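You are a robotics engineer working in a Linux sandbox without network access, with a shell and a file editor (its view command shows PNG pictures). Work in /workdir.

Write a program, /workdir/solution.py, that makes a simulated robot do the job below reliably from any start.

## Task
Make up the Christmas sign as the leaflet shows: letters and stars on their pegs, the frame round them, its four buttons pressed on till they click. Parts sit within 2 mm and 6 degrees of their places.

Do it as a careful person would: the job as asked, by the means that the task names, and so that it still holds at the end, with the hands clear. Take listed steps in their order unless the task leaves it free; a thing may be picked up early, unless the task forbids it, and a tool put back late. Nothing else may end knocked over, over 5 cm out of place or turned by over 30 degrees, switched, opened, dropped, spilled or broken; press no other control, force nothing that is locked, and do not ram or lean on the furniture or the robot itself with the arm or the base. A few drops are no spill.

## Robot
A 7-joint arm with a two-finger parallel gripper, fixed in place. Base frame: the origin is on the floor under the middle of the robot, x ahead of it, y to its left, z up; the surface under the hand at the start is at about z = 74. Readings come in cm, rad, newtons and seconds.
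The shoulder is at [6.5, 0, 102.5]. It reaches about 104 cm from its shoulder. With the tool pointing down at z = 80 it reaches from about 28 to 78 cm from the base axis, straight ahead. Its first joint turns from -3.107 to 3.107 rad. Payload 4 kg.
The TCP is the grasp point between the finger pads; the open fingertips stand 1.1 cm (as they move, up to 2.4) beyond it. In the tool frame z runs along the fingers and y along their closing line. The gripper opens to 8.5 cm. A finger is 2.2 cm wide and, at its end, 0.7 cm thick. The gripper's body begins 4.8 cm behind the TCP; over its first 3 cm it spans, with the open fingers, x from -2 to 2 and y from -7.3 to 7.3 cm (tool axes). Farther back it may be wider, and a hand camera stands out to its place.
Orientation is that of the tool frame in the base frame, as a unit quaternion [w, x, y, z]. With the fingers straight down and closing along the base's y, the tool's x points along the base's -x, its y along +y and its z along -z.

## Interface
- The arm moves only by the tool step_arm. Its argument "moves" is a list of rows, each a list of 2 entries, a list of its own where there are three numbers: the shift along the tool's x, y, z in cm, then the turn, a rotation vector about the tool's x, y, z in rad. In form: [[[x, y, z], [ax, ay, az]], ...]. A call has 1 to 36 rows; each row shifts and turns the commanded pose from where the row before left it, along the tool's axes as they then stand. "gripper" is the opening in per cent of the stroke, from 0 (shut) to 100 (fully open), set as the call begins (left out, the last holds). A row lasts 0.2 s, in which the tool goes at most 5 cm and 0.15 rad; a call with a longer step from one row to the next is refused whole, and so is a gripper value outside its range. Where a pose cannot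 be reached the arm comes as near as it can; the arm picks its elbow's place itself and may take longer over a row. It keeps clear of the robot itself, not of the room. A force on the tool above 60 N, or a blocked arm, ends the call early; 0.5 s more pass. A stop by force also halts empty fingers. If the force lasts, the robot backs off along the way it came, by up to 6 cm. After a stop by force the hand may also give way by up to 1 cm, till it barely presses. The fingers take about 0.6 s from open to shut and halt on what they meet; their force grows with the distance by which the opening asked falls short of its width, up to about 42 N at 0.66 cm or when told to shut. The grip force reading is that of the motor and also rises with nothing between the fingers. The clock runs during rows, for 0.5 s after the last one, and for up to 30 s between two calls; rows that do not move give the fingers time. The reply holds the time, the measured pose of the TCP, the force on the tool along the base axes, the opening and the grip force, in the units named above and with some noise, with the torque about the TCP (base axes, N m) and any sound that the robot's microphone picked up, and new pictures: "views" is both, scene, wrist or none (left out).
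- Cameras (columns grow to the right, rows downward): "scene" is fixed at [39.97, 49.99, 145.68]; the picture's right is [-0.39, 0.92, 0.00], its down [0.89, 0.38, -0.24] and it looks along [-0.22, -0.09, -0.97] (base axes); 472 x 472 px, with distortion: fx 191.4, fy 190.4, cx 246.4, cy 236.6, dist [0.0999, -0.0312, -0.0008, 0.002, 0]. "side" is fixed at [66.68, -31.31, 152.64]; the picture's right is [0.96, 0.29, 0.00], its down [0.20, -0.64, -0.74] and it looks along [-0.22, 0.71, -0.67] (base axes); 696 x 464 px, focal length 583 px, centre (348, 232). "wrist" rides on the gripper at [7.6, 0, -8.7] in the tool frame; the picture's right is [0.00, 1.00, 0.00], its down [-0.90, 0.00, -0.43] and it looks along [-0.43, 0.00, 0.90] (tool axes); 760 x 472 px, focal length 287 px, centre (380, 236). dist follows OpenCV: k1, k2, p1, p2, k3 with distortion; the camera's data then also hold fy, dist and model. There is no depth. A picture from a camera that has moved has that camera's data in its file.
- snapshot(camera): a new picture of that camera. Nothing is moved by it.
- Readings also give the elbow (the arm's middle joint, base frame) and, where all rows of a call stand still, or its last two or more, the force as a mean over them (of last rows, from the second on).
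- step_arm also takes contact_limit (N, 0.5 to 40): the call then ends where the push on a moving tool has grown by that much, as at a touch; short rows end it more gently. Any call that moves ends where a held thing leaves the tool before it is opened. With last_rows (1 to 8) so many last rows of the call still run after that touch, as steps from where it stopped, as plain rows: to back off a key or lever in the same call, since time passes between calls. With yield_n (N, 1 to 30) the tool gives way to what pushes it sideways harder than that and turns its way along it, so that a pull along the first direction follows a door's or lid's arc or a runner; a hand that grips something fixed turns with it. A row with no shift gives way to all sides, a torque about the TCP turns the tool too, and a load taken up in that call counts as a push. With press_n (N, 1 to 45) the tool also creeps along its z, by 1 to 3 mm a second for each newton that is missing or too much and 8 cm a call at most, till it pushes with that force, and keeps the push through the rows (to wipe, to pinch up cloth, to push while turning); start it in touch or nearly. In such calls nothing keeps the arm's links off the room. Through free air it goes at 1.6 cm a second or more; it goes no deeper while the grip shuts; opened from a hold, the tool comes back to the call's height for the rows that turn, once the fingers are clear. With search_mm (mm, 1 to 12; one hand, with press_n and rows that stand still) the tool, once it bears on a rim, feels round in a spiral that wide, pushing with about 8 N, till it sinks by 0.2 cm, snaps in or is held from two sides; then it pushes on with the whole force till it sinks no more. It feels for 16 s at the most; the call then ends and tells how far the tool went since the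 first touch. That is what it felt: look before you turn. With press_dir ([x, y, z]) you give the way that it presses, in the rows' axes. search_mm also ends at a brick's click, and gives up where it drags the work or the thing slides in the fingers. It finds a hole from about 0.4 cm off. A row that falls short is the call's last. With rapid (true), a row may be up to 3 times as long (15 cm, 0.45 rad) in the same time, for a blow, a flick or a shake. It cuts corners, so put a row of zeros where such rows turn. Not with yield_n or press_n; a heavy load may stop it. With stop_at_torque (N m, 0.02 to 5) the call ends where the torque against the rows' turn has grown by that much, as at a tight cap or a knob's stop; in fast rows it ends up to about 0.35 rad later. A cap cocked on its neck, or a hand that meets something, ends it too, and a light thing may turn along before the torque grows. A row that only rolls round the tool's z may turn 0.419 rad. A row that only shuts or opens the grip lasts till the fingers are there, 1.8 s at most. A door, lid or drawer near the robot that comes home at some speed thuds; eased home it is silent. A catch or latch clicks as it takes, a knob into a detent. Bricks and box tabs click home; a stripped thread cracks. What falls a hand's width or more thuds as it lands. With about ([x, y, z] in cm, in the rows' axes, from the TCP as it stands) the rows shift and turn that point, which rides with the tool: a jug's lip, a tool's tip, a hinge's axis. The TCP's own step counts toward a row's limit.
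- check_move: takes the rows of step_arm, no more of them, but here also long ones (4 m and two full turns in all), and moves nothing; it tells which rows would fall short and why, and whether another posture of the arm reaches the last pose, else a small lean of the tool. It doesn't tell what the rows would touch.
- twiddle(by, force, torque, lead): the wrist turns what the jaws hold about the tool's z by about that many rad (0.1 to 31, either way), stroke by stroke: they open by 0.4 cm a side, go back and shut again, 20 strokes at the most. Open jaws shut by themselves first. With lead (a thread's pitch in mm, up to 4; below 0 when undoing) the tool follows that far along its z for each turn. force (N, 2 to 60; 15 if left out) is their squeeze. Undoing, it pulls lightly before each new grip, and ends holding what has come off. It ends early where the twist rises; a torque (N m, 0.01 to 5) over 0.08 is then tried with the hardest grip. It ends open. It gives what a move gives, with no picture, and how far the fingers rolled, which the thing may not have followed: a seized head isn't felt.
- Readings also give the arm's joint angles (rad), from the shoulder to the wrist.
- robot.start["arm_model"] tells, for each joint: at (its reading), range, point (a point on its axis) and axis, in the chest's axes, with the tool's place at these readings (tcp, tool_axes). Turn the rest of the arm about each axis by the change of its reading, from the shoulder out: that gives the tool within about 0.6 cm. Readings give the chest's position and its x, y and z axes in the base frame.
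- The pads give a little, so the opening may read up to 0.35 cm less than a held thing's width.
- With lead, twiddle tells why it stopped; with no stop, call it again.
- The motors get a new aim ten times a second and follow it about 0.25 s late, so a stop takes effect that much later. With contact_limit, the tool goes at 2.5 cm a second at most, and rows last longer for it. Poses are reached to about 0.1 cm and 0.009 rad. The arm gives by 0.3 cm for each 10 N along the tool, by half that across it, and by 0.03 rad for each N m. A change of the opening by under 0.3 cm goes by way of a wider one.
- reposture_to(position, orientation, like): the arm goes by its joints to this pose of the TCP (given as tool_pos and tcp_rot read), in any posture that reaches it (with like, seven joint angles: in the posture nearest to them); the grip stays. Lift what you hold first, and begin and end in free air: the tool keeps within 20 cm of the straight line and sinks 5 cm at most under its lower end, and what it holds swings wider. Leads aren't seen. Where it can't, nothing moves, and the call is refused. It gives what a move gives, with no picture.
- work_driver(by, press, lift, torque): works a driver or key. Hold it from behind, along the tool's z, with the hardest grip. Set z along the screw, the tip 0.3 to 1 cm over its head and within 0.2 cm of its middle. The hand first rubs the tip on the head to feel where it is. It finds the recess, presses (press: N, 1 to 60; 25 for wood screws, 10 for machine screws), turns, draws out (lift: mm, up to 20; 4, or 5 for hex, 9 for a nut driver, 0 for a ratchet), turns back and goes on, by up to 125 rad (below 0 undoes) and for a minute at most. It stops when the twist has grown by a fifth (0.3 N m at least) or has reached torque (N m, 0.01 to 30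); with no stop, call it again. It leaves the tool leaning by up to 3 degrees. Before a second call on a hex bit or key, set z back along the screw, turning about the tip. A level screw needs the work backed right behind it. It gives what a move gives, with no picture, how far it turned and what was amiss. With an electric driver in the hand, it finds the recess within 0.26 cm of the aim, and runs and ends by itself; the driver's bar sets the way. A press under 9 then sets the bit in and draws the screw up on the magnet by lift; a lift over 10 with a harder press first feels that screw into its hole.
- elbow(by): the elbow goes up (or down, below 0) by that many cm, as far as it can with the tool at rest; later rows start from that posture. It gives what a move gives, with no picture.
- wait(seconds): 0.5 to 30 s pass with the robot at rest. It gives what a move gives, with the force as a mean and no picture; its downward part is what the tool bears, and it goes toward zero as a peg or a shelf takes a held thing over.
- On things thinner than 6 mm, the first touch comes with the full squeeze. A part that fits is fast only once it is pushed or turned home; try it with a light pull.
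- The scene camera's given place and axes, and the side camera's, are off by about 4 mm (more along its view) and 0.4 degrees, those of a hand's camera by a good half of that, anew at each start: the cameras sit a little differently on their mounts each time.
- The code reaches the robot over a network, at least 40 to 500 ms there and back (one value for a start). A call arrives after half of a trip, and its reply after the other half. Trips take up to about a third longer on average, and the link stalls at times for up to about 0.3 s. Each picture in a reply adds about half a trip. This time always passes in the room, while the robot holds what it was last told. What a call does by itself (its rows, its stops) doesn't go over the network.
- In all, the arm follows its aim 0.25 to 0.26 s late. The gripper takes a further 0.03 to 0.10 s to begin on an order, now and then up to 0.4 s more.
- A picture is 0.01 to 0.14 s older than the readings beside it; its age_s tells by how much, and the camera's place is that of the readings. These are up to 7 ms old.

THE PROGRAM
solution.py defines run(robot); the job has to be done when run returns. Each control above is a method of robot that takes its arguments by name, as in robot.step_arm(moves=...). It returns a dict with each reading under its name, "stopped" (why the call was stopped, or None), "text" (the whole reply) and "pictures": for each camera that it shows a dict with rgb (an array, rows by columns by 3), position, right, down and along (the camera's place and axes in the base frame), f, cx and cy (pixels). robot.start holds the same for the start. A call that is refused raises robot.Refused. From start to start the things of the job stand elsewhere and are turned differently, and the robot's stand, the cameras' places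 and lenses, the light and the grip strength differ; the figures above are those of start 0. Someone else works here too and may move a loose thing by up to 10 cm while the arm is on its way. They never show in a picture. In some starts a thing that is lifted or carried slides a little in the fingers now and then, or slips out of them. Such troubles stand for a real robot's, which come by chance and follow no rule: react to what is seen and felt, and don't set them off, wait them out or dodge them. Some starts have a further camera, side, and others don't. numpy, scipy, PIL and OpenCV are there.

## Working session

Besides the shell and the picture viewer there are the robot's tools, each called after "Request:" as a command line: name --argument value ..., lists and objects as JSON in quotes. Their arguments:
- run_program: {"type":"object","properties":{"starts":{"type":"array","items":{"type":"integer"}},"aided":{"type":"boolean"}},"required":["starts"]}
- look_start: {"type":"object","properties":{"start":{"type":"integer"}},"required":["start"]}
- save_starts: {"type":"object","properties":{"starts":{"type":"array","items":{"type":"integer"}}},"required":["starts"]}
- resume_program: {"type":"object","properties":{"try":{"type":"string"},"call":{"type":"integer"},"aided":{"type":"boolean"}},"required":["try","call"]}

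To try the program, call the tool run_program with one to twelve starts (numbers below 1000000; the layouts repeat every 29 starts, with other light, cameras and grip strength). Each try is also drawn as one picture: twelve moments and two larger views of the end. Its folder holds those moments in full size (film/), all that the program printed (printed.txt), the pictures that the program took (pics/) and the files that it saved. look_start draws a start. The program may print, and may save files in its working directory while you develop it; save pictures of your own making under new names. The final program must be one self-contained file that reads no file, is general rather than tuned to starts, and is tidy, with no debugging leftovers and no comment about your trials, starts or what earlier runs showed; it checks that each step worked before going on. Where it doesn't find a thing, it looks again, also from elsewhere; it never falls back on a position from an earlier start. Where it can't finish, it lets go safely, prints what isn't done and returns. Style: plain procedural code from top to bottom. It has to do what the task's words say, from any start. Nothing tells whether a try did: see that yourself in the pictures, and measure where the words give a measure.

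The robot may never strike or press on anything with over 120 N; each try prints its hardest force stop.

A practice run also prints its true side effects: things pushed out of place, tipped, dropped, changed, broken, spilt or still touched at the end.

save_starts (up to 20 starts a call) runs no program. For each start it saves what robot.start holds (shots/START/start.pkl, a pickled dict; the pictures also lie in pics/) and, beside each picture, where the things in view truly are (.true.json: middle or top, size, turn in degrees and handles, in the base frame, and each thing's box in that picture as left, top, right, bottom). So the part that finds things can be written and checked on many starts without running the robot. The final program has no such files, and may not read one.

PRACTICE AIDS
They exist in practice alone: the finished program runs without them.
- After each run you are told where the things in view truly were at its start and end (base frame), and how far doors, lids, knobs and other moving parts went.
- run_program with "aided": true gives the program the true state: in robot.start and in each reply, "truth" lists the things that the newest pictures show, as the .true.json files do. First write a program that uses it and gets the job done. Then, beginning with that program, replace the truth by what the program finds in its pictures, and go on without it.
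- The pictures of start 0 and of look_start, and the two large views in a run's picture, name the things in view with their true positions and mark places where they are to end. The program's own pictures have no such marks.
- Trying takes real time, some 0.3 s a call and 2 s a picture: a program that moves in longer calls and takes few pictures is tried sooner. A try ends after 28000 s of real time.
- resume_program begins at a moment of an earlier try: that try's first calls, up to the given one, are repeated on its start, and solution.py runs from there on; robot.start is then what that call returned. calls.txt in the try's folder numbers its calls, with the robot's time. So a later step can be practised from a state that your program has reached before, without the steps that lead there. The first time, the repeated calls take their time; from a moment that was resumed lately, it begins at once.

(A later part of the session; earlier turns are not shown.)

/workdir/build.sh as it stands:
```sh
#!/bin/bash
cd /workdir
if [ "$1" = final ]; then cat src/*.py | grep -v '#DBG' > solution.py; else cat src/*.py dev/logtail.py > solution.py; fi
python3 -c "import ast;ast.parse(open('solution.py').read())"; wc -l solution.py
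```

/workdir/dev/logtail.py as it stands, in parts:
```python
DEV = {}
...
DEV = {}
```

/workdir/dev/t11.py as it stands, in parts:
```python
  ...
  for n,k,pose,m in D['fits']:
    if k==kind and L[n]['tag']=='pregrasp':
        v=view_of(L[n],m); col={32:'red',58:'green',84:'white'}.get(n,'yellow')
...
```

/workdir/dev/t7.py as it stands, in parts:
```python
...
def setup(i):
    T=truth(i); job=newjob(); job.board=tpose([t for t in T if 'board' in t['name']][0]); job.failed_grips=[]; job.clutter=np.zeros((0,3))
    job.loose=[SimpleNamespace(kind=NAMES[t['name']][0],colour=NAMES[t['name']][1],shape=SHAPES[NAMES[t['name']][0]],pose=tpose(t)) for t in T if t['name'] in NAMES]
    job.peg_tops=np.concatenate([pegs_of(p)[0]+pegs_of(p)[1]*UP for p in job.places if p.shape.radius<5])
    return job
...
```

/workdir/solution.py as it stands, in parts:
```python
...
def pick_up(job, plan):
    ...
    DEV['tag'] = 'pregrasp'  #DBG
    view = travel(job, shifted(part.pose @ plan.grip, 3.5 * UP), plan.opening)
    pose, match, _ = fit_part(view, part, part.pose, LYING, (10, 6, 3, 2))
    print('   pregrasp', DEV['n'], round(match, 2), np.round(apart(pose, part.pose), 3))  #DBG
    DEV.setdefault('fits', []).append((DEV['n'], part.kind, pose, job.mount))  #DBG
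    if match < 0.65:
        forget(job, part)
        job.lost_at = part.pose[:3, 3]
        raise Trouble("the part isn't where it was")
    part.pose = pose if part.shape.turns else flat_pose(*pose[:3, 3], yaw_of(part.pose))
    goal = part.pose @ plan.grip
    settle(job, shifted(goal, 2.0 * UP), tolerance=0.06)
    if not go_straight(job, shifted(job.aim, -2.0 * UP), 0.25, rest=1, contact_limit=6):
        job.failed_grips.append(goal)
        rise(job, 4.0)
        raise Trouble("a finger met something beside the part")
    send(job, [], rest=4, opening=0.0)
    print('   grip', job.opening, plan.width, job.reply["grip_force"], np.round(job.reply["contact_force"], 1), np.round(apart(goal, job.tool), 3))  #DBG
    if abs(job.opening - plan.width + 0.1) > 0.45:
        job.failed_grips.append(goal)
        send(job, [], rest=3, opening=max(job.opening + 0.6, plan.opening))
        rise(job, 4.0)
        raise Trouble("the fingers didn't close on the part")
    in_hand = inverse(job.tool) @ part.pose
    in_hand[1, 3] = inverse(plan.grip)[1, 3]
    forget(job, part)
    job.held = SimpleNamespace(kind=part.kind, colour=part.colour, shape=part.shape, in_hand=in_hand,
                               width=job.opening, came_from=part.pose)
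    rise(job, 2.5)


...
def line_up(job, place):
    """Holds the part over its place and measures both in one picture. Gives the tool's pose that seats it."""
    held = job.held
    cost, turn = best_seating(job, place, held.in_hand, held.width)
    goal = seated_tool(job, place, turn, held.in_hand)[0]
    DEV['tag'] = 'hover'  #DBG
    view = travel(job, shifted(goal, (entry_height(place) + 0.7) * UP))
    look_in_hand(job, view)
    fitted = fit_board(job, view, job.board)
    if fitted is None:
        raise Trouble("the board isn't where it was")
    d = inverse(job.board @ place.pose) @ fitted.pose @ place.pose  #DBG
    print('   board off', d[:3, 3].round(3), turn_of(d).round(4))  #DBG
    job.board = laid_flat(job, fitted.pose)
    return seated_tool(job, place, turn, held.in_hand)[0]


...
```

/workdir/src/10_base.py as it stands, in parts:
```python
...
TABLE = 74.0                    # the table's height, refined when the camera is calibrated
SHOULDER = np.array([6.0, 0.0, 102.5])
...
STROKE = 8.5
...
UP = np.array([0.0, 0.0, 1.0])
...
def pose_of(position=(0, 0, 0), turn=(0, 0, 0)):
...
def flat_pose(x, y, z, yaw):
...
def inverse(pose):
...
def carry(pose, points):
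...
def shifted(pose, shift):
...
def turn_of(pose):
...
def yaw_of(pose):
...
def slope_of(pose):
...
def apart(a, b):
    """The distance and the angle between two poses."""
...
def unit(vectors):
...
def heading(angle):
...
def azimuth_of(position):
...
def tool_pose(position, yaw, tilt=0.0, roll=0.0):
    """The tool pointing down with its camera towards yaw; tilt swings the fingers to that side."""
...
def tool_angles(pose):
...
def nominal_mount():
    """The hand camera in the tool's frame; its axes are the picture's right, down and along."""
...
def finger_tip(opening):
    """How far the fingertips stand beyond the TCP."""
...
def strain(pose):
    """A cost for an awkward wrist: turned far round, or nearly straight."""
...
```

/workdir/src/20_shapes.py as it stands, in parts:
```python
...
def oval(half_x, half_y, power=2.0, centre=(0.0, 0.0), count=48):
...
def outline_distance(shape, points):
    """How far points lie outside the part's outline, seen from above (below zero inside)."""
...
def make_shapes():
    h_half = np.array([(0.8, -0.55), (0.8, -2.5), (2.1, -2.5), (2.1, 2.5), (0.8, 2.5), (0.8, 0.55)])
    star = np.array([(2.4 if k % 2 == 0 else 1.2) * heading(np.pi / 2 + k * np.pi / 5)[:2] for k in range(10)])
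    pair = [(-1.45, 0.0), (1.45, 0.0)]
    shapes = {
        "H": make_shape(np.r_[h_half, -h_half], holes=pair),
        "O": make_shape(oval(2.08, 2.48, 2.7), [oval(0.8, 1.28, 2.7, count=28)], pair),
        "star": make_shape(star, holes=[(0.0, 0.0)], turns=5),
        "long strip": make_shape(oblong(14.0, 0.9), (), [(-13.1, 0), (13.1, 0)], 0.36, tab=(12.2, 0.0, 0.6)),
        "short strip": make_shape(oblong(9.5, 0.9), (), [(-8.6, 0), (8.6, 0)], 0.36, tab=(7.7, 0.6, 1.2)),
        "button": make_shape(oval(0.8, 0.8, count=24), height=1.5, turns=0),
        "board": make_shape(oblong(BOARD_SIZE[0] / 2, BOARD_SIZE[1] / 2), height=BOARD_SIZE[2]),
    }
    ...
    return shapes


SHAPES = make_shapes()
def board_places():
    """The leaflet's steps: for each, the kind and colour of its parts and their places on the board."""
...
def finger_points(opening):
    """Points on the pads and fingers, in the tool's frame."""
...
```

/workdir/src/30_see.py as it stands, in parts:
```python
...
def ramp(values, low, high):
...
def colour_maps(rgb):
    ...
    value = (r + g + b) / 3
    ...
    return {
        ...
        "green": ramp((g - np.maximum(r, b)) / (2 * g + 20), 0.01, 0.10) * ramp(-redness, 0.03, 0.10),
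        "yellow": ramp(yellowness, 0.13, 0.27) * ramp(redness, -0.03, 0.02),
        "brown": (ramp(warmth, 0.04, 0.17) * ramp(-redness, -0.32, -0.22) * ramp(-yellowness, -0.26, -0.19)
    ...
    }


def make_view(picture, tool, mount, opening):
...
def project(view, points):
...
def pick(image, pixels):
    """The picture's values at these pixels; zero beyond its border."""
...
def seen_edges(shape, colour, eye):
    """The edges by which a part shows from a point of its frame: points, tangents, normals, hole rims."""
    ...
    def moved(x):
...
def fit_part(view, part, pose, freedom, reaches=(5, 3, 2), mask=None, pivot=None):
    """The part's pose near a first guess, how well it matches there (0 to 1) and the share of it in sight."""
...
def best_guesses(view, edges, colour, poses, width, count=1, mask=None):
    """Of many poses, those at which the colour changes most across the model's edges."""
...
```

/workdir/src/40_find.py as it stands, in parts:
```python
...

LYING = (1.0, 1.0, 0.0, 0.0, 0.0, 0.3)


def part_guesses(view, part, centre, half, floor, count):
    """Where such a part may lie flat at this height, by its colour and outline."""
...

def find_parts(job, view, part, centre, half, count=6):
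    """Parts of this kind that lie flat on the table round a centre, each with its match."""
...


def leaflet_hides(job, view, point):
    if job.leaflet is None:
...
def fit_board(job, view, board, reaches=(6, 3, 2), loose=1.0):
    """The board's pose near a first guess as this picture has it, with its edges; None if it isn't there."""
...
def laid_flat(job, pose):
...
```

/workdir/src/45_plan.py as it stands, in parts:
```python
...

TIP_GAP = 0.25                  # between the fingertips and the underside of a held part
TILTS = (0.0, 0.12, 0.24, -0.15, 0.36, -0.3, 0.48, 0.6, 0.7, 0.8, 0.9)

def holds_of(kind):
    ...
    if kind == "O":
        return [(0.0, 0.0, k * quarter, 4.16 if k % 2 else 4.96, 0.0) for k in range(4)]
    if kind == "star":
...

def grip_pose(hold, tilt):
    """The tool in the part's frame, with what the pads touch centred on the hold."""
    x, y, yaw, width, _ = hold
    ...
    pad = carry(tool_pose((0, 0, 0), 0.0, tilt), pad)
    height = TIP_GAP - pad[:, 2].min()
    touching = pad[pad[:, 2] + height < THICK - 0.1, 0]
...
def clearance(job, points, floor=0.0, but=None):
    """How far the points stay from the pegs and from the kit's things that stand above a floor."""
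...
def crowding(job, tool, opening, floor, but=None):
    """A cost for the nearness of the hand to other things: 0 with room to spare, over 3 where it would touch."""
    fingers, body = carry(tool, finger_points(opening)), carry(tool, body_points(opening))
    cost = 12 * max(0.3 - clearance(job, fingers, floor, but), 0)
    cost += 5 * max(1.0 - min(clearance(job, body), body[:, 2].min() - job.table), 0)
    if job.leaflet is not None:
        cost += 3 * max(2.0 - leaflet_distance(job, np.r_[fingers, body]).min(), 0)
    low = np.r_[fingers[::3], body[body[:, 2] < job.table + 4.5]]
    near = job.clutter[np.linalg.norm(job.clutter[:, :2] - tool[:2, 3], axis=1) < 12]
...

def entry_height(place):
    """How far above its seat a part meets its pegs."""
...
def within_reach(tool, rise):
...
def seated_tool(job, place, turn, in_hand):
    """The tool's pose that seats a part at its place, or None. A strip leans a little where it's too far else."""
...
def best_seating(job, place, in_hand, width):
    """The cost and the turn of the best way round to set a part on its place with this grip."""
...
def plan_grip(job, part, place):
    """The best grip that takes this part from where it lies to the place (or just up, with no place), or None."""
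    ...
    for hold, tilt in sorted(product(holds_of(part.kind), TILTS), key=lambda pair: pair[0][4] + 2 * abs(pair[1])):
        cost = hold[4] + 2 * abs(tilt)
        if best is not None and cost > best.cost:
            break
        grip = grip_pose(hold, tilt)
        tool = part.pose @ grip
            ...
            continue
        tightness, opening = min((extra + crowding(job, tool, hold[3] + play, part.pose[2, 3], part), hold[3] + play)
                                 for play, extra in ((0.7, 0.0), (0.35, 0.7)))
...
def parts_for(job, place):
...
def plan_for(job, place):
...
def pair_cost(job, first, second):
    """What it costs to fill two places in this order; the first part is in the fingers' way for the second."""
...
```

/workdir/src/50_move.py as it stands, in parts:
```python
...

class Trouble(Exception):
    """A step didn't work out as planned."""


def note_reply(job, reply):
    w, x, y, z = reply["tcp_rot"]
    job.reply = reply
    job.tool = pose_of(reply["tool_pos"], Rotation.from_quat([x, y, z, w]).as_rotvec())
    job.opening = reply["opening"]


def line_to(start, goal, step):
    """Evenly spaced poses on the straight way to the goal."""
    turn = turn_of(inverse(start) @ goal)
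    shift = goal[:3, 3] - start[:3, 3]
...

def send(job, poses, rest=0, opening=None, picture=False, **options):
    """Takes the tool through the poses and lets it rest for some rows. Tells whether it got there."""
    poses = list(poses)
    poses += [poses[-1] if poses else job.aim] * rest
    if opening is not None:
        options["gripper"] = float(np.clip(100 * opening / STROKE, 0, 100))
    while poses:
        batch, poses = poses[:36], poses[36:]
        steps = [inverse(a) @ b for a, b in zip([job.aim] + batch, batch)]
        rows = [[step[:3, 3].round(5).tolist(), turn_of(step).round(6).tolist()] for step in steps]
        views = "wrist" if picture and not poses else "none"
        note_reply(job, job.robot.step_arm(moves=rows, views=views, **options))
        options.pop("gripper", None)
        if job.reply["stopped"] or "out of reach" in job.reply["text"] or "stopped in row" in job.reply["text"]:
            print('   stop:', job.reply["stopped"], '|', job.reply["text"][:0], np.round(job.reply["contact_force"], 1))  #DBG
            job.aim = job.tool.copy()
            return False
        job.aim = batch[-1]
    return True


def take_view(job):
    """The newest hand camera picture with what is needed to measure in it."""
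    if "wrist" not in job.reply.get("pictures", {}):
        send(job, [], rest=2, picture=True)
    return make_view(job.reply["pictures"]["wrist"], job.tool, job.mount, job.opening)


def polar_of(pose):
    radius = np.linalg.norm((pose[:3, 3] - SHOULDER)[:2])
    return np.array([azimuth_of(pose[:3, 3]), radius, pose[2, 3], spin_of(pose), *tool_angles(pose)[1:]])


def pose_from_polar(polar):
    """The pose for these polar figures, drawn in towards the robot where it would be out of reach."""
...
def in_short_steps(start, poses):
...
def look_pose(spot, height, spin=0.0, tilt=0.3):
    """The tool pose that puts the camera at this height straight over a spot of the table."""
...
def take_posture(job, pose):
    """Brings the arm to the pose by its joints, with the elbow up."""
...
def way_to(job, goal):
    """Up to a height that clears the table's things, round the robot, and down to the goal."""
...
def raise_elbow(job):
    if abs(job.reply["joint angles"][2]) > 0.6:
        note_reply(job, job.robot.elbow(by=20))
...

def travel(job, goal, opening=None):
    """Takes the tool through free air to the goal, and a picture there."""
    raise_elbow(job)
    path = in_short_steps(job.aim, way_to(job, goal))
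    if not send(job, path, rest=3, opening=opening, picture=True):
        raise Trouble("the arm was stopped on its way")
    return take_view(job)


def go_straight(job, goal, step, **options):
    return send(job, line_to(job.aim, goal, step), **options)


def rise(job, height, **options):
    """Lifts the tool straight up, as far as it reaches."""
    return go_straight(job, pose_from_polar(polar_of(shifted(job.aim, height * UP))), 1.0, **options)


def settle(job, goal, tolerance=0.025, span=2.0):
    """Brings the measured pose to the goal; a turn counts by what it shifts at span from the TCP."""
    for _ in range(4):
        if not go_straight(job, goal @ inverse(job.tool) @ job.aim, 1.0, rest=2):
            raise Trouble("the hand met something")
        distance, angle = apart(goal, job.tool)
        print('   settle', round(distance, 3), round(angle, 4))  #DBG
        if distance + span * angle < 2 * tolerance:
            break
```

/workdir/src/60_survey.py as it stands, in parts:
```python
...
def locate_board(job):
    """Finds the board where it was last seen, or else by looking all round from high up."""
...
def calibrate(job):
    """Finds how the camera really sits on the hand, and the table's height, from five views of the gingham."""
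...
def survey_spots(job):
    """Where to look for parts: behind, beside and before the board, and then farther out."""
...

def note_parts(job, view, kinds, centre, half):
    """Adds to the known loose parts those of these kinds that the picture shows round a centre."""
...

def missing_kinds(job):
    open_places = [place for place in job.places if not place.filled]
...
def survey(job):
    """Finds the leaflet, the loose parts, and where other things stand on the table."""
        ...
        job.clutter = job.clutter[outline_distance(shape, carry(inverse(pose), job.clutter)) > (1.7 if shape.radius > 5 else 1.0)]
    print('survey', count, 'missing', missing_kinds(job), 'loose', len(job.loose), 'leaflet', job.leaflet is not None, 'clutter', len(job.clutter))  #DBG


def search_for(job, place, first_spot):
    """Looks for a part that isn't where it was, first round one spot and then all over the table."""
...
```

View /tmp/a.png

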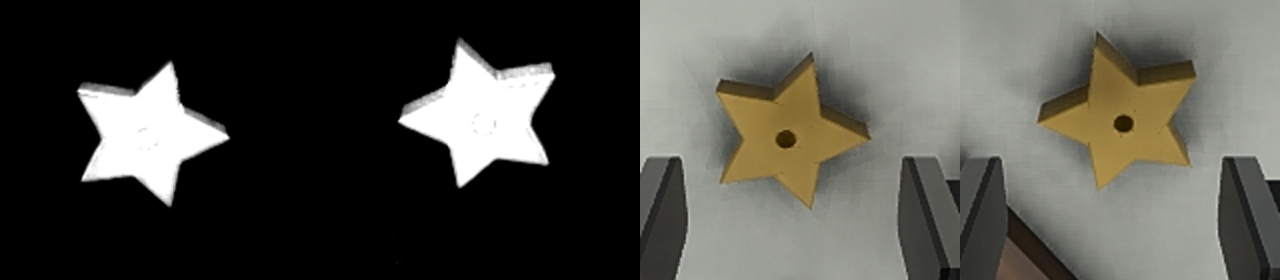

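```bash
cd /workdir; python3 - <<'E'
def sub(path,*pairs):
    s=open(path).read()
    for a,b in zip(pairs[::2],pairs[1::2]):
        assert a in s,(path,a); s=s.replace(a,b)
    open(path,'w').write(s)
open('dev/ed.py','w').write('''def sub(path,*pairs):
    path='/workdir/src/'+path; s=open(path).read()
    for a,b in zip(pairs[::2],pairs[1::2]):
        assert a in s,(path,a); s=s.replace(a,b)
    open(path,'w').write(s)
def cut(path,a,b,new):
    path='/workdir/src/'+path; s=open(path).read(); i=s.index(a); j=s.index(b,i) if b else len(s)
    open(path,'w').write(s[:i]+new+s[j:])
''')
import sys; sys.path.insert(0,'dev')
from ed import *
sub('20_shapes.py','oval(2.08, 2.48, 2.7), [oval(0.8, 1.28, 2.7, count=28)]','oval(2.1, 2.5, 3.0), [oval(0.8, 1.28, 3.0, count=28)]')
sub('30_see.py','ramp(yellowness, 0.13, 0.27)','ramp(yellowness, 0.12, 0.22)')
sub('45_plan.py','4.16 if k % 2 else 4.96','4.2 if k % 2 else 5.0',
 'TIP_GAP = 0.25                  # between the fingertips and the underside of a held part\n','',
 'def grip_pose(hold, tilt):','def grip_pose(hold, tilt, tip_gap):',
 '''with what the pads touch centred on the hold."""''','''with what the pads touch centred on the hold and tip_gap under them."""''',
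 'height = TIP_GAP - pad','height = tip_gap - pad',
 'grip = grip_pose(hold, tilt)','grip = grip_pose(hold, tilt, 0.35 if part.kind == "button" else 0.25)',
 '''    cost = 12 * max(0.3 - clearance(job, fingers, floor, but), 0)
''','''    cost = 12 * max(0.3 - min(clearance(job, fingers, floor, but), fingers[:, 2].min() - job.table + 0.15), 0)
''',
 '''        cost = hold[4] + 2 * abs(tilt)
''','''        cost = hold[4] + 2 * abs(tilt) + 10 * max(0.8 - part.rating, 0)
''',
 'hold[3] + play, part.pose[2, 3], part)','hold[3] + play, 0.0, part)')

cut('40_find.py','def find_parts','def leaflet_hides','''def find_parts(job, view, part, centre, half, floor=0.0, freedom=LYING):
    """Parts of this kind that lie about this high over the table round a centre, each with its match."""
    found = []
    for guess in part_guesses(view, part, centre, half, job.table + floor, 6):
        on_board = outline_distance(SHAPES["board"], carry(inverse(job.board), guess[:3, 3])) < 0.0
        if leaflet_hides(job, view, guess[:3, 3]) or (on_board and floor == 0.0):
            continue
        pose, match, in_sight = fit_part(view, part, guess, freedom)
        ends = project(view, carry(pose, part.shape.hull[np.abs(part.shape.hull[:, 0]) > part.shape.radius - 0.3]))
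        whole = in_sight > 0.7 and (part.shape.radius < 5 or pick(view.clear, ends).mean() > 0.9)
        if match > 0.7 and whole and carry(pose, part.shape.hull)[:, 2].min() > job.table - 0.5:
            found.append((match, pose))
    return found


''')
sub('40_find.py','''LYING = (1.0, 1.0, 0.0, 0.0, 0.0, 0.3)
''','''# How far a fit may shift a part along its x, y, z and turn it about them.
LYING = (1.0, 1.0, 0.0, 0.0, 0.0, 0.3)
FALLEN = (1.0, 1.0, 0.7, 0.2, 0.2, 0.3)
SEATED = (0.05, 0.05, 0.5, 0.03, 0.03, 0.03)
GRIPPED = (0.1, 0.1, 0.02, 0.004, 0.004, 0.05)
SLID = (0.5, 0.1, 0.5, 0.02, 0.2, 0.1)
''')

cut('50_move.py','class Trouble','def line_to','''class Trouble(Exception):
    """A step didn't work out as planned."""


def note_reply(job, reply):
    w, x, y, z = reply["tcp_rot"]
    job.reply = reply
    job.tool = pose_of(reply["tool_pos"], Rotation.from_quat([x, y, z, w]).as_rotvec())
    job.opening = reply["opening"]
    job.sounds += str(reply.get("heard") or "")
    if reply.get("heard"): print('   heard', DEV['n'], reply["heard"])  #DBG


''')
cut('50_move.py','def send(','def take_view','''def send(job, poses, rest=0, opening=None, picture=False, **options):
    """Takes the tool through the poses and lets it rest for some rows. Tells whether it got there."""
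    poses = list(poses)
    poses += [poses[-1] if poses else job.aim] * rest
    if opening is not None:
        options["gripper"] = float(np.clip(100 * opening / STROKE, 0, 100))
    while poses:
        batch, poses = poses[:36], poses[36:]
        steps = [inverse(a) @ b for a, b in zip([job.aim] + batch, batch)]
        rows = [[step[:3, 3].round(5).tolist(), turn_of(step).round(6).tolist()] for step in steps]
        views = "wrist" if picture and not poses else "none"
        note_reply(job, job.robot.step_arm(moves=rows, views=views, **options))
        options.pop("gripper", None)
        stopped = bool(job.reply["stopped"]) or "out of reach" in job.reply["text"]
        if stopped: print('   stop', DEV['n'], str(job.reply["stopped"])[:90], "out of reach" in job.reply["text"], np.round(job.reply["contact_force"], 1))  #DBG
        job.aim = batch[-1]
        distance, angle = apart(job.aim, job.tool)
        if stopped or (distance > 0.7 or angle > 0.03) and np.linalg.norm(job.reply["contact_force"]) < 3:
            if not stopped: print('   resync', DEV['n'], distance, angle)  #DBG
            job.aim = job.tool.copy() if angle > 0.02 else shifted(job.aim, (job.tool - job.aim)[:3, 3])
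        check_hold(job, opening)
        if stopped:
            return False
    return True


def check_hold(job, opening):
    if job.held is not None and opening is None and job.opening < job.held.width - 0.7:
        job.lost_at, job.held = carry(job.tool, job.held.in_hand[:3, 3]), None
        raise Trouble("the part slipped out of the fingers")


''')
cut('50_move.py','def take_view','def polar_of','''def take_view(job):
    """The newest hand camera picture with what is needed to measure in it."""
    if "wrist" not in job.reply.get("pictures", {}):
        note_reply(job, job.robot.snapshot(camera="wrist"))
    return make_view(job.reply["pictures"]["wrist"], job.tool, job.mount, job.opening)


''')
cut('50_move.py','def travel(',None,'''def travel(job, goal, opening=None):
    """Takes the tool through free air to the goal, and a picture there."""
    for _ in range(3):
        raise_elbow(job)
        if send(job, in_short_steps(job.aim, way_to(job, goal)), rest=3, opening=opening, picture=True):
            return take_view(job)
        rise(job, 5.0)
        take_posture(job, pose_from_polar(polar_of(shifted(job.aim, max(job.table + 22 - job.aim[2, 3], 0) * UP))))
    raise Trouble("the arm can't get there")


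def go_straight(job, goal, step, **options):
    return send(job, line_to(job.aim, goal, step), **options)


def rise(job, height, **options):
    """Lifts the tool straight up, as far as it reaches."""
    return go_straight(job, pose_from_polar(polar_of(shifted(job.aim, height * UP))), 1.0, **options)


def lower(job, depth, step, limit):
    """Lowers the tool till it's that much deeper or pushes with the limit."""
    return go_straight(job, shifted(job.aim, -depth * UP), step, rest=1, contact_limit=limit)


def bring_to(job, goal, point, tolerance=0.055):
    """Turns the tool as the goal stands, and shifts it till a point of its frame is where the goal has it."""
    aim = shifted(goal, (job.aim - job.tool)[:3, 3])
    for gain in (1.0, 0.7, 0.7):
        if not go_straight(job, aim, 0.7, rest=2, contact_limit=8):
            raise Trouble("the hand met something")
        gap = carry(goal, point) - carry(job.tool, point)
        print('   settle', np.abs(gap[:2]).max().round(3), gap[2].round(2))  #DBG
        if np.abs(gap * (1, 1, 0.7)).max() < tolerance:
            break
        aim = shifted(job.aim, gain * gap)


''')
cut('60_survey.py','def note_parts','def missing_kinds','''def overlap(shape, pose, other_shape, other_pose):
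    """Whether two sightings claim the same spot."""
    return min(outline_distance(shape, carry(inverse(pose), other_pose[:3, 3])),
               outline_distance(other_shape, carry(inverse(other_pose), pose[:3, 3])),
               np.linalg.norm((pose - other_pose)[:2, 3]) - 1.2) < 0.2


def note_parts(job, view, kinds, centre, half, floor=0.0):
    """Adds to the known loose parts those of these kinds that the picture shows round a centre."""
    freedom = FALLEN if floor else LYING
    for kind, colour in kinds:
        part = SimpleNamespace(kind=kind, colour=colour, shape=SHAPES[kind], freedom=freedom)
        for match, pose in find_parts(job, view, part, centre, half, floor, freedom):
            rating = match - 0.001 * np.linalg.norm(pose[:3, 3] - view.camera[:3, 3]) - 0.05 * (floor > 0)
            rivals = [known for known in job.loose if known.colour == colour
                      and overlap(part.shape, pose, known.shape, known.pose)]
            mounted = any(place.filled and place.colour == colour
                          and overlap(part.shape, pose, place.shape, job.board @ place.pose) for place in job.places)
            if not mounted and all(known.rating < rating for known in rivals):
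                job.loose = [known for known in job.loose if not any(known is rival for rival in rivals)]
                job.loose.append(SimpleNamespace(**vars(part), pose=pose, rating=rating))


''')
cut('60_survey.py','def search_for',None,'''def search_for(job, place, near):
    """Looks for a part that isn't where it was: round a spot, also on top of other things, then everywhere."""
    known, kinds = len(parts_for(job, place)), [(place.kind, place.colour)]
    azimuth, height = azimuth_of(near), 26 + place.shape.radius
    close = [look_pose(near - 4 * heading(azimuth + spin), height, spin) for spin in (0.0, 1.2, -1.2)]
    far = [look_pose(spot, 40) for spot in sorted(survey_spots(job), key=lambda spot: np.linalg.norm(spot - near))]
    for count, pose in enumerate(close[:2] + far[:4] + close[2:] + far[4:]):
        DEV['tag'] = 'search'  #DBG
        view = travel(job, pose, STROKE)
        note_parts(job, view, kinds, view.camera[:3, 3], 36)
        for floor in (0.7, 1.9, 2.9):
            if len(parts_for(job, place)) <= known:
                note_parts(job, view, kinds, near, 15, floor)
        if len(parts_for(job, place)) > known:
            p = job.loose[-1]; print('   found', DEV['n'], count, p.pose[:3, 3].round(1), round(slope_of(p.pose), 2), round(p.rating, 2))  #DBG
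            DEV.setdefault('fits', []).append((DEV['n'], p.kind, p.pose, job.mount))  #DBG
            return


''')
sub('60_survey.py','''    print('survey',''','''    job.spots = [part.pose[:3, 3] for part in job.loose]
    print('survey',''')
E
cat > src/70_work.py <<'E'
# ---------------------------------------------------------------- picking up

def forget(job, part):
    job.loose = [other for other in job.loose if other is not part]


def look_again(job, plan):
    """Looks at the part from just over the grip and corrects its pose."""
    part = plan.part
    DEV['tag'] = 'pregrasp'  #DBG
    view = travel(job, pose_from_polar(polar_of(shifted(part.pose @ plan.grip, 3.5 * UP))), plan.opening)
    pose, match, _ = fit_part(view, part, part.pose, part.freedom, (10, 6, 3, 2))
    print('   pregrasp', DEV['n'], round(match, 2), np.round(apart(pose, part.pose), 3))  #DBG
    DEV.setdefault('fits', []).append((DEV['n'], part.kind, pose, job.mount))  #DBG
    if match < 0.62:
        forget(job, part)
        job.lost_at = part.pose[:3, 3]
        raise Trouble("the part isn't where it was")
    if not part.shape.turns:
        pose = pose @ flat_pose(0, 0, 0, yaw_of(inverse(pose) @ part.pose))
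    moved, part.pose = apart(pose, part.pose), pose
    if moved[0] > 0.6 or moved[1] > 0.12:
        raise Trouble("the part lies otherwise than it seemed")


def pick_up(job, plan):
    """Grips the part and lifts it."""
    look_again(job, plan)
    part, goal = plan.part, plan.part.pose @ plan.grip
    job.failed_grips.append(goal)
    bring_to(job, shifted(goal, 2.0 * UP), (0, 0, 0), tolerance=0.1)
    lower(job, job.tool[2, 3] - goal[2, 3], 0.3, 6)
    if job.tool[2, 3] - goal[2, 3] > 0.3:
        raise Trouble("a finger met something beside the part")
    send(job, [], rest=3, opening=0.0)
    print('   grip', job.opening, plan.width, job.reply["grip_force"], np.round(job.reply["contact_force"], 1), np.round(apart(goal, job.tool), 3))  #DBG
    if abs(job.opening - plan.width + 0.1) > 0.45:
        send(job, [], rest=3, opening=max(job.opening + 0.6, plan.opening))
        raise Trouble("the fingers didn't close on the part")
    job.failed_grips.pop()
    forget(job, part)
    in_hand = inverse(plan.grip)
    in_hand[::2, 3] = (inverse(job.tool) @ part.pose)[::2, 3]
    job.held = SimpleNamespace(kind=part.kind, colour=part.colour, shape=part.shape, in_hand=in_hand,
                               width=job.opening, sure=part.freedom is LYING)
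    rise(job, 2.5)


def look_in_hand(job, view):
    """Measures how the part sits between the fingers; it may have slid or swung there."""
    held = job.held
    between_pads = pose_of((0, 0, finger_tip(held.width) - 0.5)) @ inverse(tool_pose((0, 0, 0), 0, tool_angles(view.tool)[1]))
    pivot, guess = view.tool @ between_pads, view.tool @ held.in_hand
    pose, match, _ = fit_part(view, held, guess, GRIPPED, (6, 3, 2), view.in_picture, pivot)
    slides = np.array([pivot @ pose_of((x, 0, z), (0, swing, 0)) @ inverse(pivot) @ guess for x, z, swing in
                       product(np.arange(-1.5, 1.6, 0.15), np.arange(-1.2, 0.7, 0.2), np.arange(-0.6, 0.61, 0.1))])
    edges = seen_edges(held.shape, held.colour, carry(inverse(guess), view.camera[:3, 3]))
    starts = [pose, *best_guesses(view, edges, held.colour, slides, 0.12, 3 * (match < 0.8), view.in_picture)]
    slid, slid_match, _ = max((fit_part(view, held, start, SLID, (6, 3, 2), view.in_picture, pivot) for start in starts),
                              key=lambda fit: fit[1])
    d = inverse(guess) @ pose; e = inverse(guess) @ slid  #DBG
    print('   in hand', DEV['n'], round(match, 2), d[:3, 3].round(2), turn_of(d).round(3), '| free', round(slid_match, 2), e[:3, 3].round(2), turn_of(e).round(3))  #DBG
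    if slid_match > match + 0.1 or not held.sure:
        pose, match = slid, slid_match
    DEV.setdefault('fits', []).append((DEV['n'], held.kind, pose, job.mount))  #DBG
    if match > 0.45:
        held.in_hand, held.sure = inverse(view.tool) @ pose, True
    return match > 0.45


def let_go(job):
    """Opens the fingers a little and takes them up. Gives the pose in which the part was left."""
    held, job.held = job.held, None
    pose = job.tool @ held.in_hand
    send(job, [], rest=3, opening=held.width + 0.7)
    rise(job, 3.0, rest=2, picture=True)
    return pose


def put_down(job):
    """Lays the held part on a free spot of the table, well within reach."""
    held, options = job.held, []
    spots = job.spots + [(a + b) / 2 for a, b in zip(job.spots, job.spots[3:])]
    for spot, yaw in product(spots, np.arange(12) * np.pi / 6):
        pose = flat_pose(spot[0], spot[1], job.table, yaw)
        tool = pose @ inverse(held.in_hand)
        tool = shifted(tool, max(job.table + 0.15 - carry(tool, finger_points(held.width))[:, 2].min(), 0) * UP)
        if within_reach(tool, 3.5):
            hull = carry(pose, held.shape.hull[::4])
            cost = 4 * max(2.0 - clearance(job, hull), 0) + strain(tool) + clutter_under(job, hull)
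            cost += 0.05 * abs(np.linalg.norm((spot - SHOULDER)[:2]) - 55)
            options.append((cost + crowding(job, tool, held.width + 0.7, 0.0), len(options), tool))
    if not options:
        raise Trouble("there's no place to lay the part down")
    travel(job, shifted(min(options)[2], 3.0 * UP))
    lower(job, 3.1, 0.2, 4)
    job.lost_at = let_go(job)[:3, 3]


# ---------------------------------------------------------------- mounting

def line_up(job, place):
    """Holds the part over its place and measures both in one picture. Gives the tool's pose that seats it."""
    for _ in range(4):
        cost, turn = best_seating(job, place, job.held.in_hand, job.held.width)
        if cost > 8:
            break
        goal = seated_tool(job, place, turn, job.held.in_hand)[0]
        DEV['tag'] = 'hover'  #DBG
        view = travel(job, shifted(goal, (entry_height(place) + 0.7) * UP))
        if not look_in_hand(job, view):
            break
        fitted = fit_board(job, view, job.board)
        if fitted is None:
            rise(job, 3.0)
            before = job.board
            locate_board(job)
            continue
        d = inverse(job.board @ place.pose) @ fitted.pose @ place.pose  #DBG
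        print('   board off', d[:3, 3].round(3), turn_of(d).round(4))  #DBG
        job.board = laid_flat(job, fitted.pose)
        seat = seated_tool(job, place, turn, job.held.in_hand)[0]
        if seat is not None and apart(seat, goal)[0] < 0.5 and apart(seat, goal)[1] < 0.06:
            return seat
    put_down(job)
    raise Trouble("the part had to be laid down for a new grip")


def thread_strip(job, goal, entry):
    """Lowers a strip till the hole farther from the hand is on its post and the other just over its own."""
    holes = carry(job.held.in_hand, np.c_[job.held.shape.holes, [0.0, 0.0]])
    near, far = sorted(holes, key=np.linalg.norm)
    way = carry(goal, near) - carry(goal, far)
    tipped = pose_of(carry(goal, far), 0.8 * np.cross(way, UP) / (way @ way)) @ pose_of(-carry(goal, far)) @ goal
    bring_to(job, shifted(tipped, (entry + 0.3) * UP), far)
    twist = np.array(job.reply["torque"])
    arrived = lower(job, 0.85, 0.15, 4)
    print('   far end', arrived, np.round(job.reply["torque"] - twist, 2), np.round(job.reply["contact_force"], 1))  #DBG
    if not arrived or (job.reply["torque"] - twist) @ unit(np.cross(UP, way)) > 0.15:
        raise Trouble("the strip's end missed its post")
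    gap = (carry(goal, near) - carry(job.tool, near)) * (1, 1, 0)
    if np.abs(gap).max() > 0.05:
        go_straight(job, shifted(job.aim, gap), 1.0, rest=1)


def click_home(job):
    """Pushes a button on in small steps till it clicks, and takes the push off again."""
    for _ in range(5):
        if "snap" in job.sounds or job.reply["contact_force"][2] > 22 or not lower(job, 0.2, 0.1, 15):
            break
    print('   click', repr(job.sounds), np.round(job.reply["contact_force"], 1))  #DBG
    if job.reply["contact_force"][2] > 4:
        rise(job, 0.03 * job.reply["contact_force"][2])
    return "snap" in job.sounds.split("pop")[-1]


def set_on_pegs(job, place):
    """Lowers the held part onto its pegs, lets go, and looks whether it sits."""
    goal, entry = line_up(job, place), entry_height(place)
    DEV['tag'] = 'insert'  #DBG
    job.sounds = ""
    if place.shape.radius > 5:
        thread_strip(job, goal, entry)
    else:
        bring_to(job, shifted(goal, (entry + 0.3) * UP), job.held.in_hand[:3, 3])
    end = shifted(goal, (job.aim - job.tool)[:3, 3])
    end[:2, 3] = job.aim[:2, 3]
    arrived = go_straight(job, end, 0.15, rest=1, contact_limit=10)
    print('   insert', arrived, (job.tool - goal)[:3, 3].round(2), np.round(job.reply["contact_force"], 1), np.round(job.reply["torque"], 2), job.opening)  #DBG
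    if job.tool[2, 3] - goal[2, 3] > 0.4:
        raise Trouble("the part didn't go down on its pegs")
    clicked = place.kind != "button" or click_home(job)
    DEV['tag'] = 'verify'  #DBG
    let_go(job)
    if not sits(job, take_view(job), place) and not inspect(job, place):
        job.lost_at = (job.board @ place.pose)[:3, 3]
        raise Trouble("the part doesn't sit in its place")
    place.filled = True
    if not clicked or "pop" in job.sounds.split("snap")[-1]:
        press_button(job, place)


def sits(job, view, place):
    """Whether the picture shows the part seated in its place."""
    seat = job.board @ place.pose
    pose, match, _ = fit_part(view, place, seat, SEATED, (6, 3, 2))
    d = inverse(seat) @ pose  #DBG
    print('   verify', DEV['n'], round(match, 2), d[:3, 3].round(2), turn_of(d).round(3))  #DBG
    DEV.setdefault('fits', []).append((DEV['n'], place.kind, pose, job.mount))  #DBG
    return match > 0.55 and np.abs(carry(pose, place.shape.face) - carry(seat, place.shape.face)).max() < 0.4


def inspect(job, place):
    """Takes a second look at a place, from higher up."""
    spot = (job.board @ place.pose)[:3, 3]
    view = travel(job, look_pose(spot - 7 * heading(azimuth_of(spot)), 19 + place.shape.radius / 2), STROKE)
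    fitted = fit_board(job, view, job.board)
    if fitted is not None:
        job.board = laid_flat(job, fitted.pose)
    return sits(job, view, place)


def press_button(job, place):
    """Presses a button that sits on its post with the shut fingertips till it clicks."""
    top = carry(job.board @ place.pose, place.shape.height * UP)
    poses = [tool_pose((0, 0, 0), azimuth_of(top), tilt) for tilt in (0.0, 0.1, 0.2, 0.3)]
    poses = [shifted(pose, top - carry(pose, (0, 0, finger_tip(0.0)))) for pose in poses]
    goal = next((pose for pose in poses if within_reach(pose, 2.5)), poses[-1])
    travel(job, shifted(goal, 2.5 * UP), 0.0)
    bring_to(job, shifted(goal, 1.2 * UP), (0, 0, 0), tolerance=0.1)
    job.sounds = ""
    lower(job, 1.3, 0.15, 12)
    place.filled = click_home(job)
    rise(job, 3.0)
    if not place.filled:
        job.lost_at = top
        raise Trouble("the button didn't click")


def fetch(job, place):
    """Finds a part for the place and picks it up; one that no grip can seat is first laid down nearer."""
    if job.lost_at is not None or not parts_for(job, place):
        near, job.lost_at = job.board[:3, 3] if job.lost_at is None else job.lost_at, None
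        search_for(job, place, near)
    plan = plan_for(job, place)
    if plan is None:
        plans = [plan_grip(job, part, None) for part in parts_for(job, place)]
        plan = min((plan for plan in plans if plan is not None), key=lambda plan: plan.cost, default=None)
    if plan is None:
        raise Trouble("no such part is in sight and within reach")
    print(place.colour, place.kind, 't', job.reply['t'], 'cost', round(plan.cost, 1), 'grip', plan.grip[:3, 3].round(1), np.round(tool_angles(plan.grip), 2), np.round(job.reply["joint angles"], 1))  #DBG
    pick_up(job, plan)


def fill(job, place):
    """Puts a part in its place, trying anew whenever a step goes wrong."""
    misses = 0
    for _ in range(ATTEMPTS):
        try:
            if job.held is not None and misses >= 2:
                put_down(job)
            if job.held is None:
                misses = 0
                fetch(job, place)
            set_on_pegs(job, place)
            return
        except Trouble as trouble:
            print(f"{place.colour} {place.kind}: {trouble}")
            misses += 1
            back_off(job)
    raise Trouble(f"the {place.colour} {place.kind} could not be mounted")


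def back_off(job):
    try:
        if job.tool[2, 3] < job.table + 10:
            rise(job, 3.0)
    except Trouble as trouble:
        print(trouble)


# ---------------------------------------------------------------- the job

ATTEMPTS = 8


def run(robot):
    steps = board_places()
    job = SimpleNamespace(robot=robot, mount=nominal_mount(), table=TABLE, board=None, leaflet=None, held=None,
                          places=[place for step in steps for place in step], loose=[], failed_grips=[],
                          lost_at=None, sounds="")
    job.peg_tops = np.concatenate([feet + height * UP for feet, height in map(pegs_of, job.places)])
    DEV['job'] = job  #DBG
    note_reply(job, robot.start)
    job.aim = job.tool.copy()
    go_straight(job, shifted(job.aim, max(108 - job.aim[2, 3], 0) * UP), 4.0, opening=STROKE)
    take_posture(job, look_pose(SHOULDER + 50 * heading(azimuth_of(job.tool[:3, 3])), 44))
    calibrate(job)
    survey(job)
    for step in steps:
        if step[0].kind == "H" and pair_cost(job, *step[::-1]) + 0.7 < pair_cost(job, *step):
            step.reverse()
        for place in step:
            fill(job, place)
    DEV['tag'] = 'final'  #DBG
    view = travel(job, look_pose(job.board[:3, 3] - 8 * heading(azimuth_of(job.board[:3, 3])), 32), STROKE)
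    print('DONE', sum(sits(job, view, place) for place in job.places))
E
python3 - <<'E'
import sys; sys.path.insert(0,'/workdir/dev')
from ed import *
cut('45_plan.py','    low = np.r_[fingers[::3]','def entry_height','''    return cost + clutter_under(job, np.r_[fingers[::3], body[body[:, 2] < job.table + 4.5]])


def clutter_under(job, points):
    """A cost for the unknown things that stand under these points."""
    near = job.clutter[np.linalg.norm((job.clutter - points.mean(axis=0))[:, :2], axis=1) < 16]
    return min(0.3 * (np.linalg.norm(near[:, None, :2] - points[:, :2], axis=2) < 0.45).any(axis=1).sum(), 3.0)


''')
sub('70_work.py','            before = job.board\n','')
E
sed -i 's/pose=tpose(t))/pose=tpose(t),rating=1,freedom=LYING)/' dev/t7.py
cat > dev/log.sh <<'E'
#!/bin/bash
# brief view of a run's prints
awk '/^   settle/{next} /^   board fit/{next} /^   board off/{next} /^   elbow/{next} {print}' /workdir/runs/$1/printed.txt | cut -c1-${2:-150}
E
chmod +x dev/log.sh
./build.sh; pip list 2>/dev/null | grep -i -E 'flake|lint'; cd dev; python3 t7.py | sed -n '13p;16p;21p;25p'
```

```text
1479 solution.py
12 H0.6 O0.2 H1.4 O0.3 O3.3 H0.6 s0.0 s0.0 l1.2 l0.8 s0.2 s0.2 b0.5 b0.5 b0.1 16s
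15 O2.6 H0.7 H1.4 O0.2 H0.4 O0.5 s0.1 s1.6 l1.1 l0.6 s0.2 s2.8 b0.7 b0.4 b0.2 15s
20 H0.5 O0.3 H0.6 O0.5 H0.6 O0.3 s0.1 s0.1 l1.2 l0.8 s0.2 s8.1 b0.1 b0.0 b0.6 9s
24 O2.6 H0.4 H0.4 O0.3 H1.3 O0.2 s0.1 s1.3 l1.0 l0.5 s0.2 s0.9 b0.7 b0.3 b0.5 9s
```

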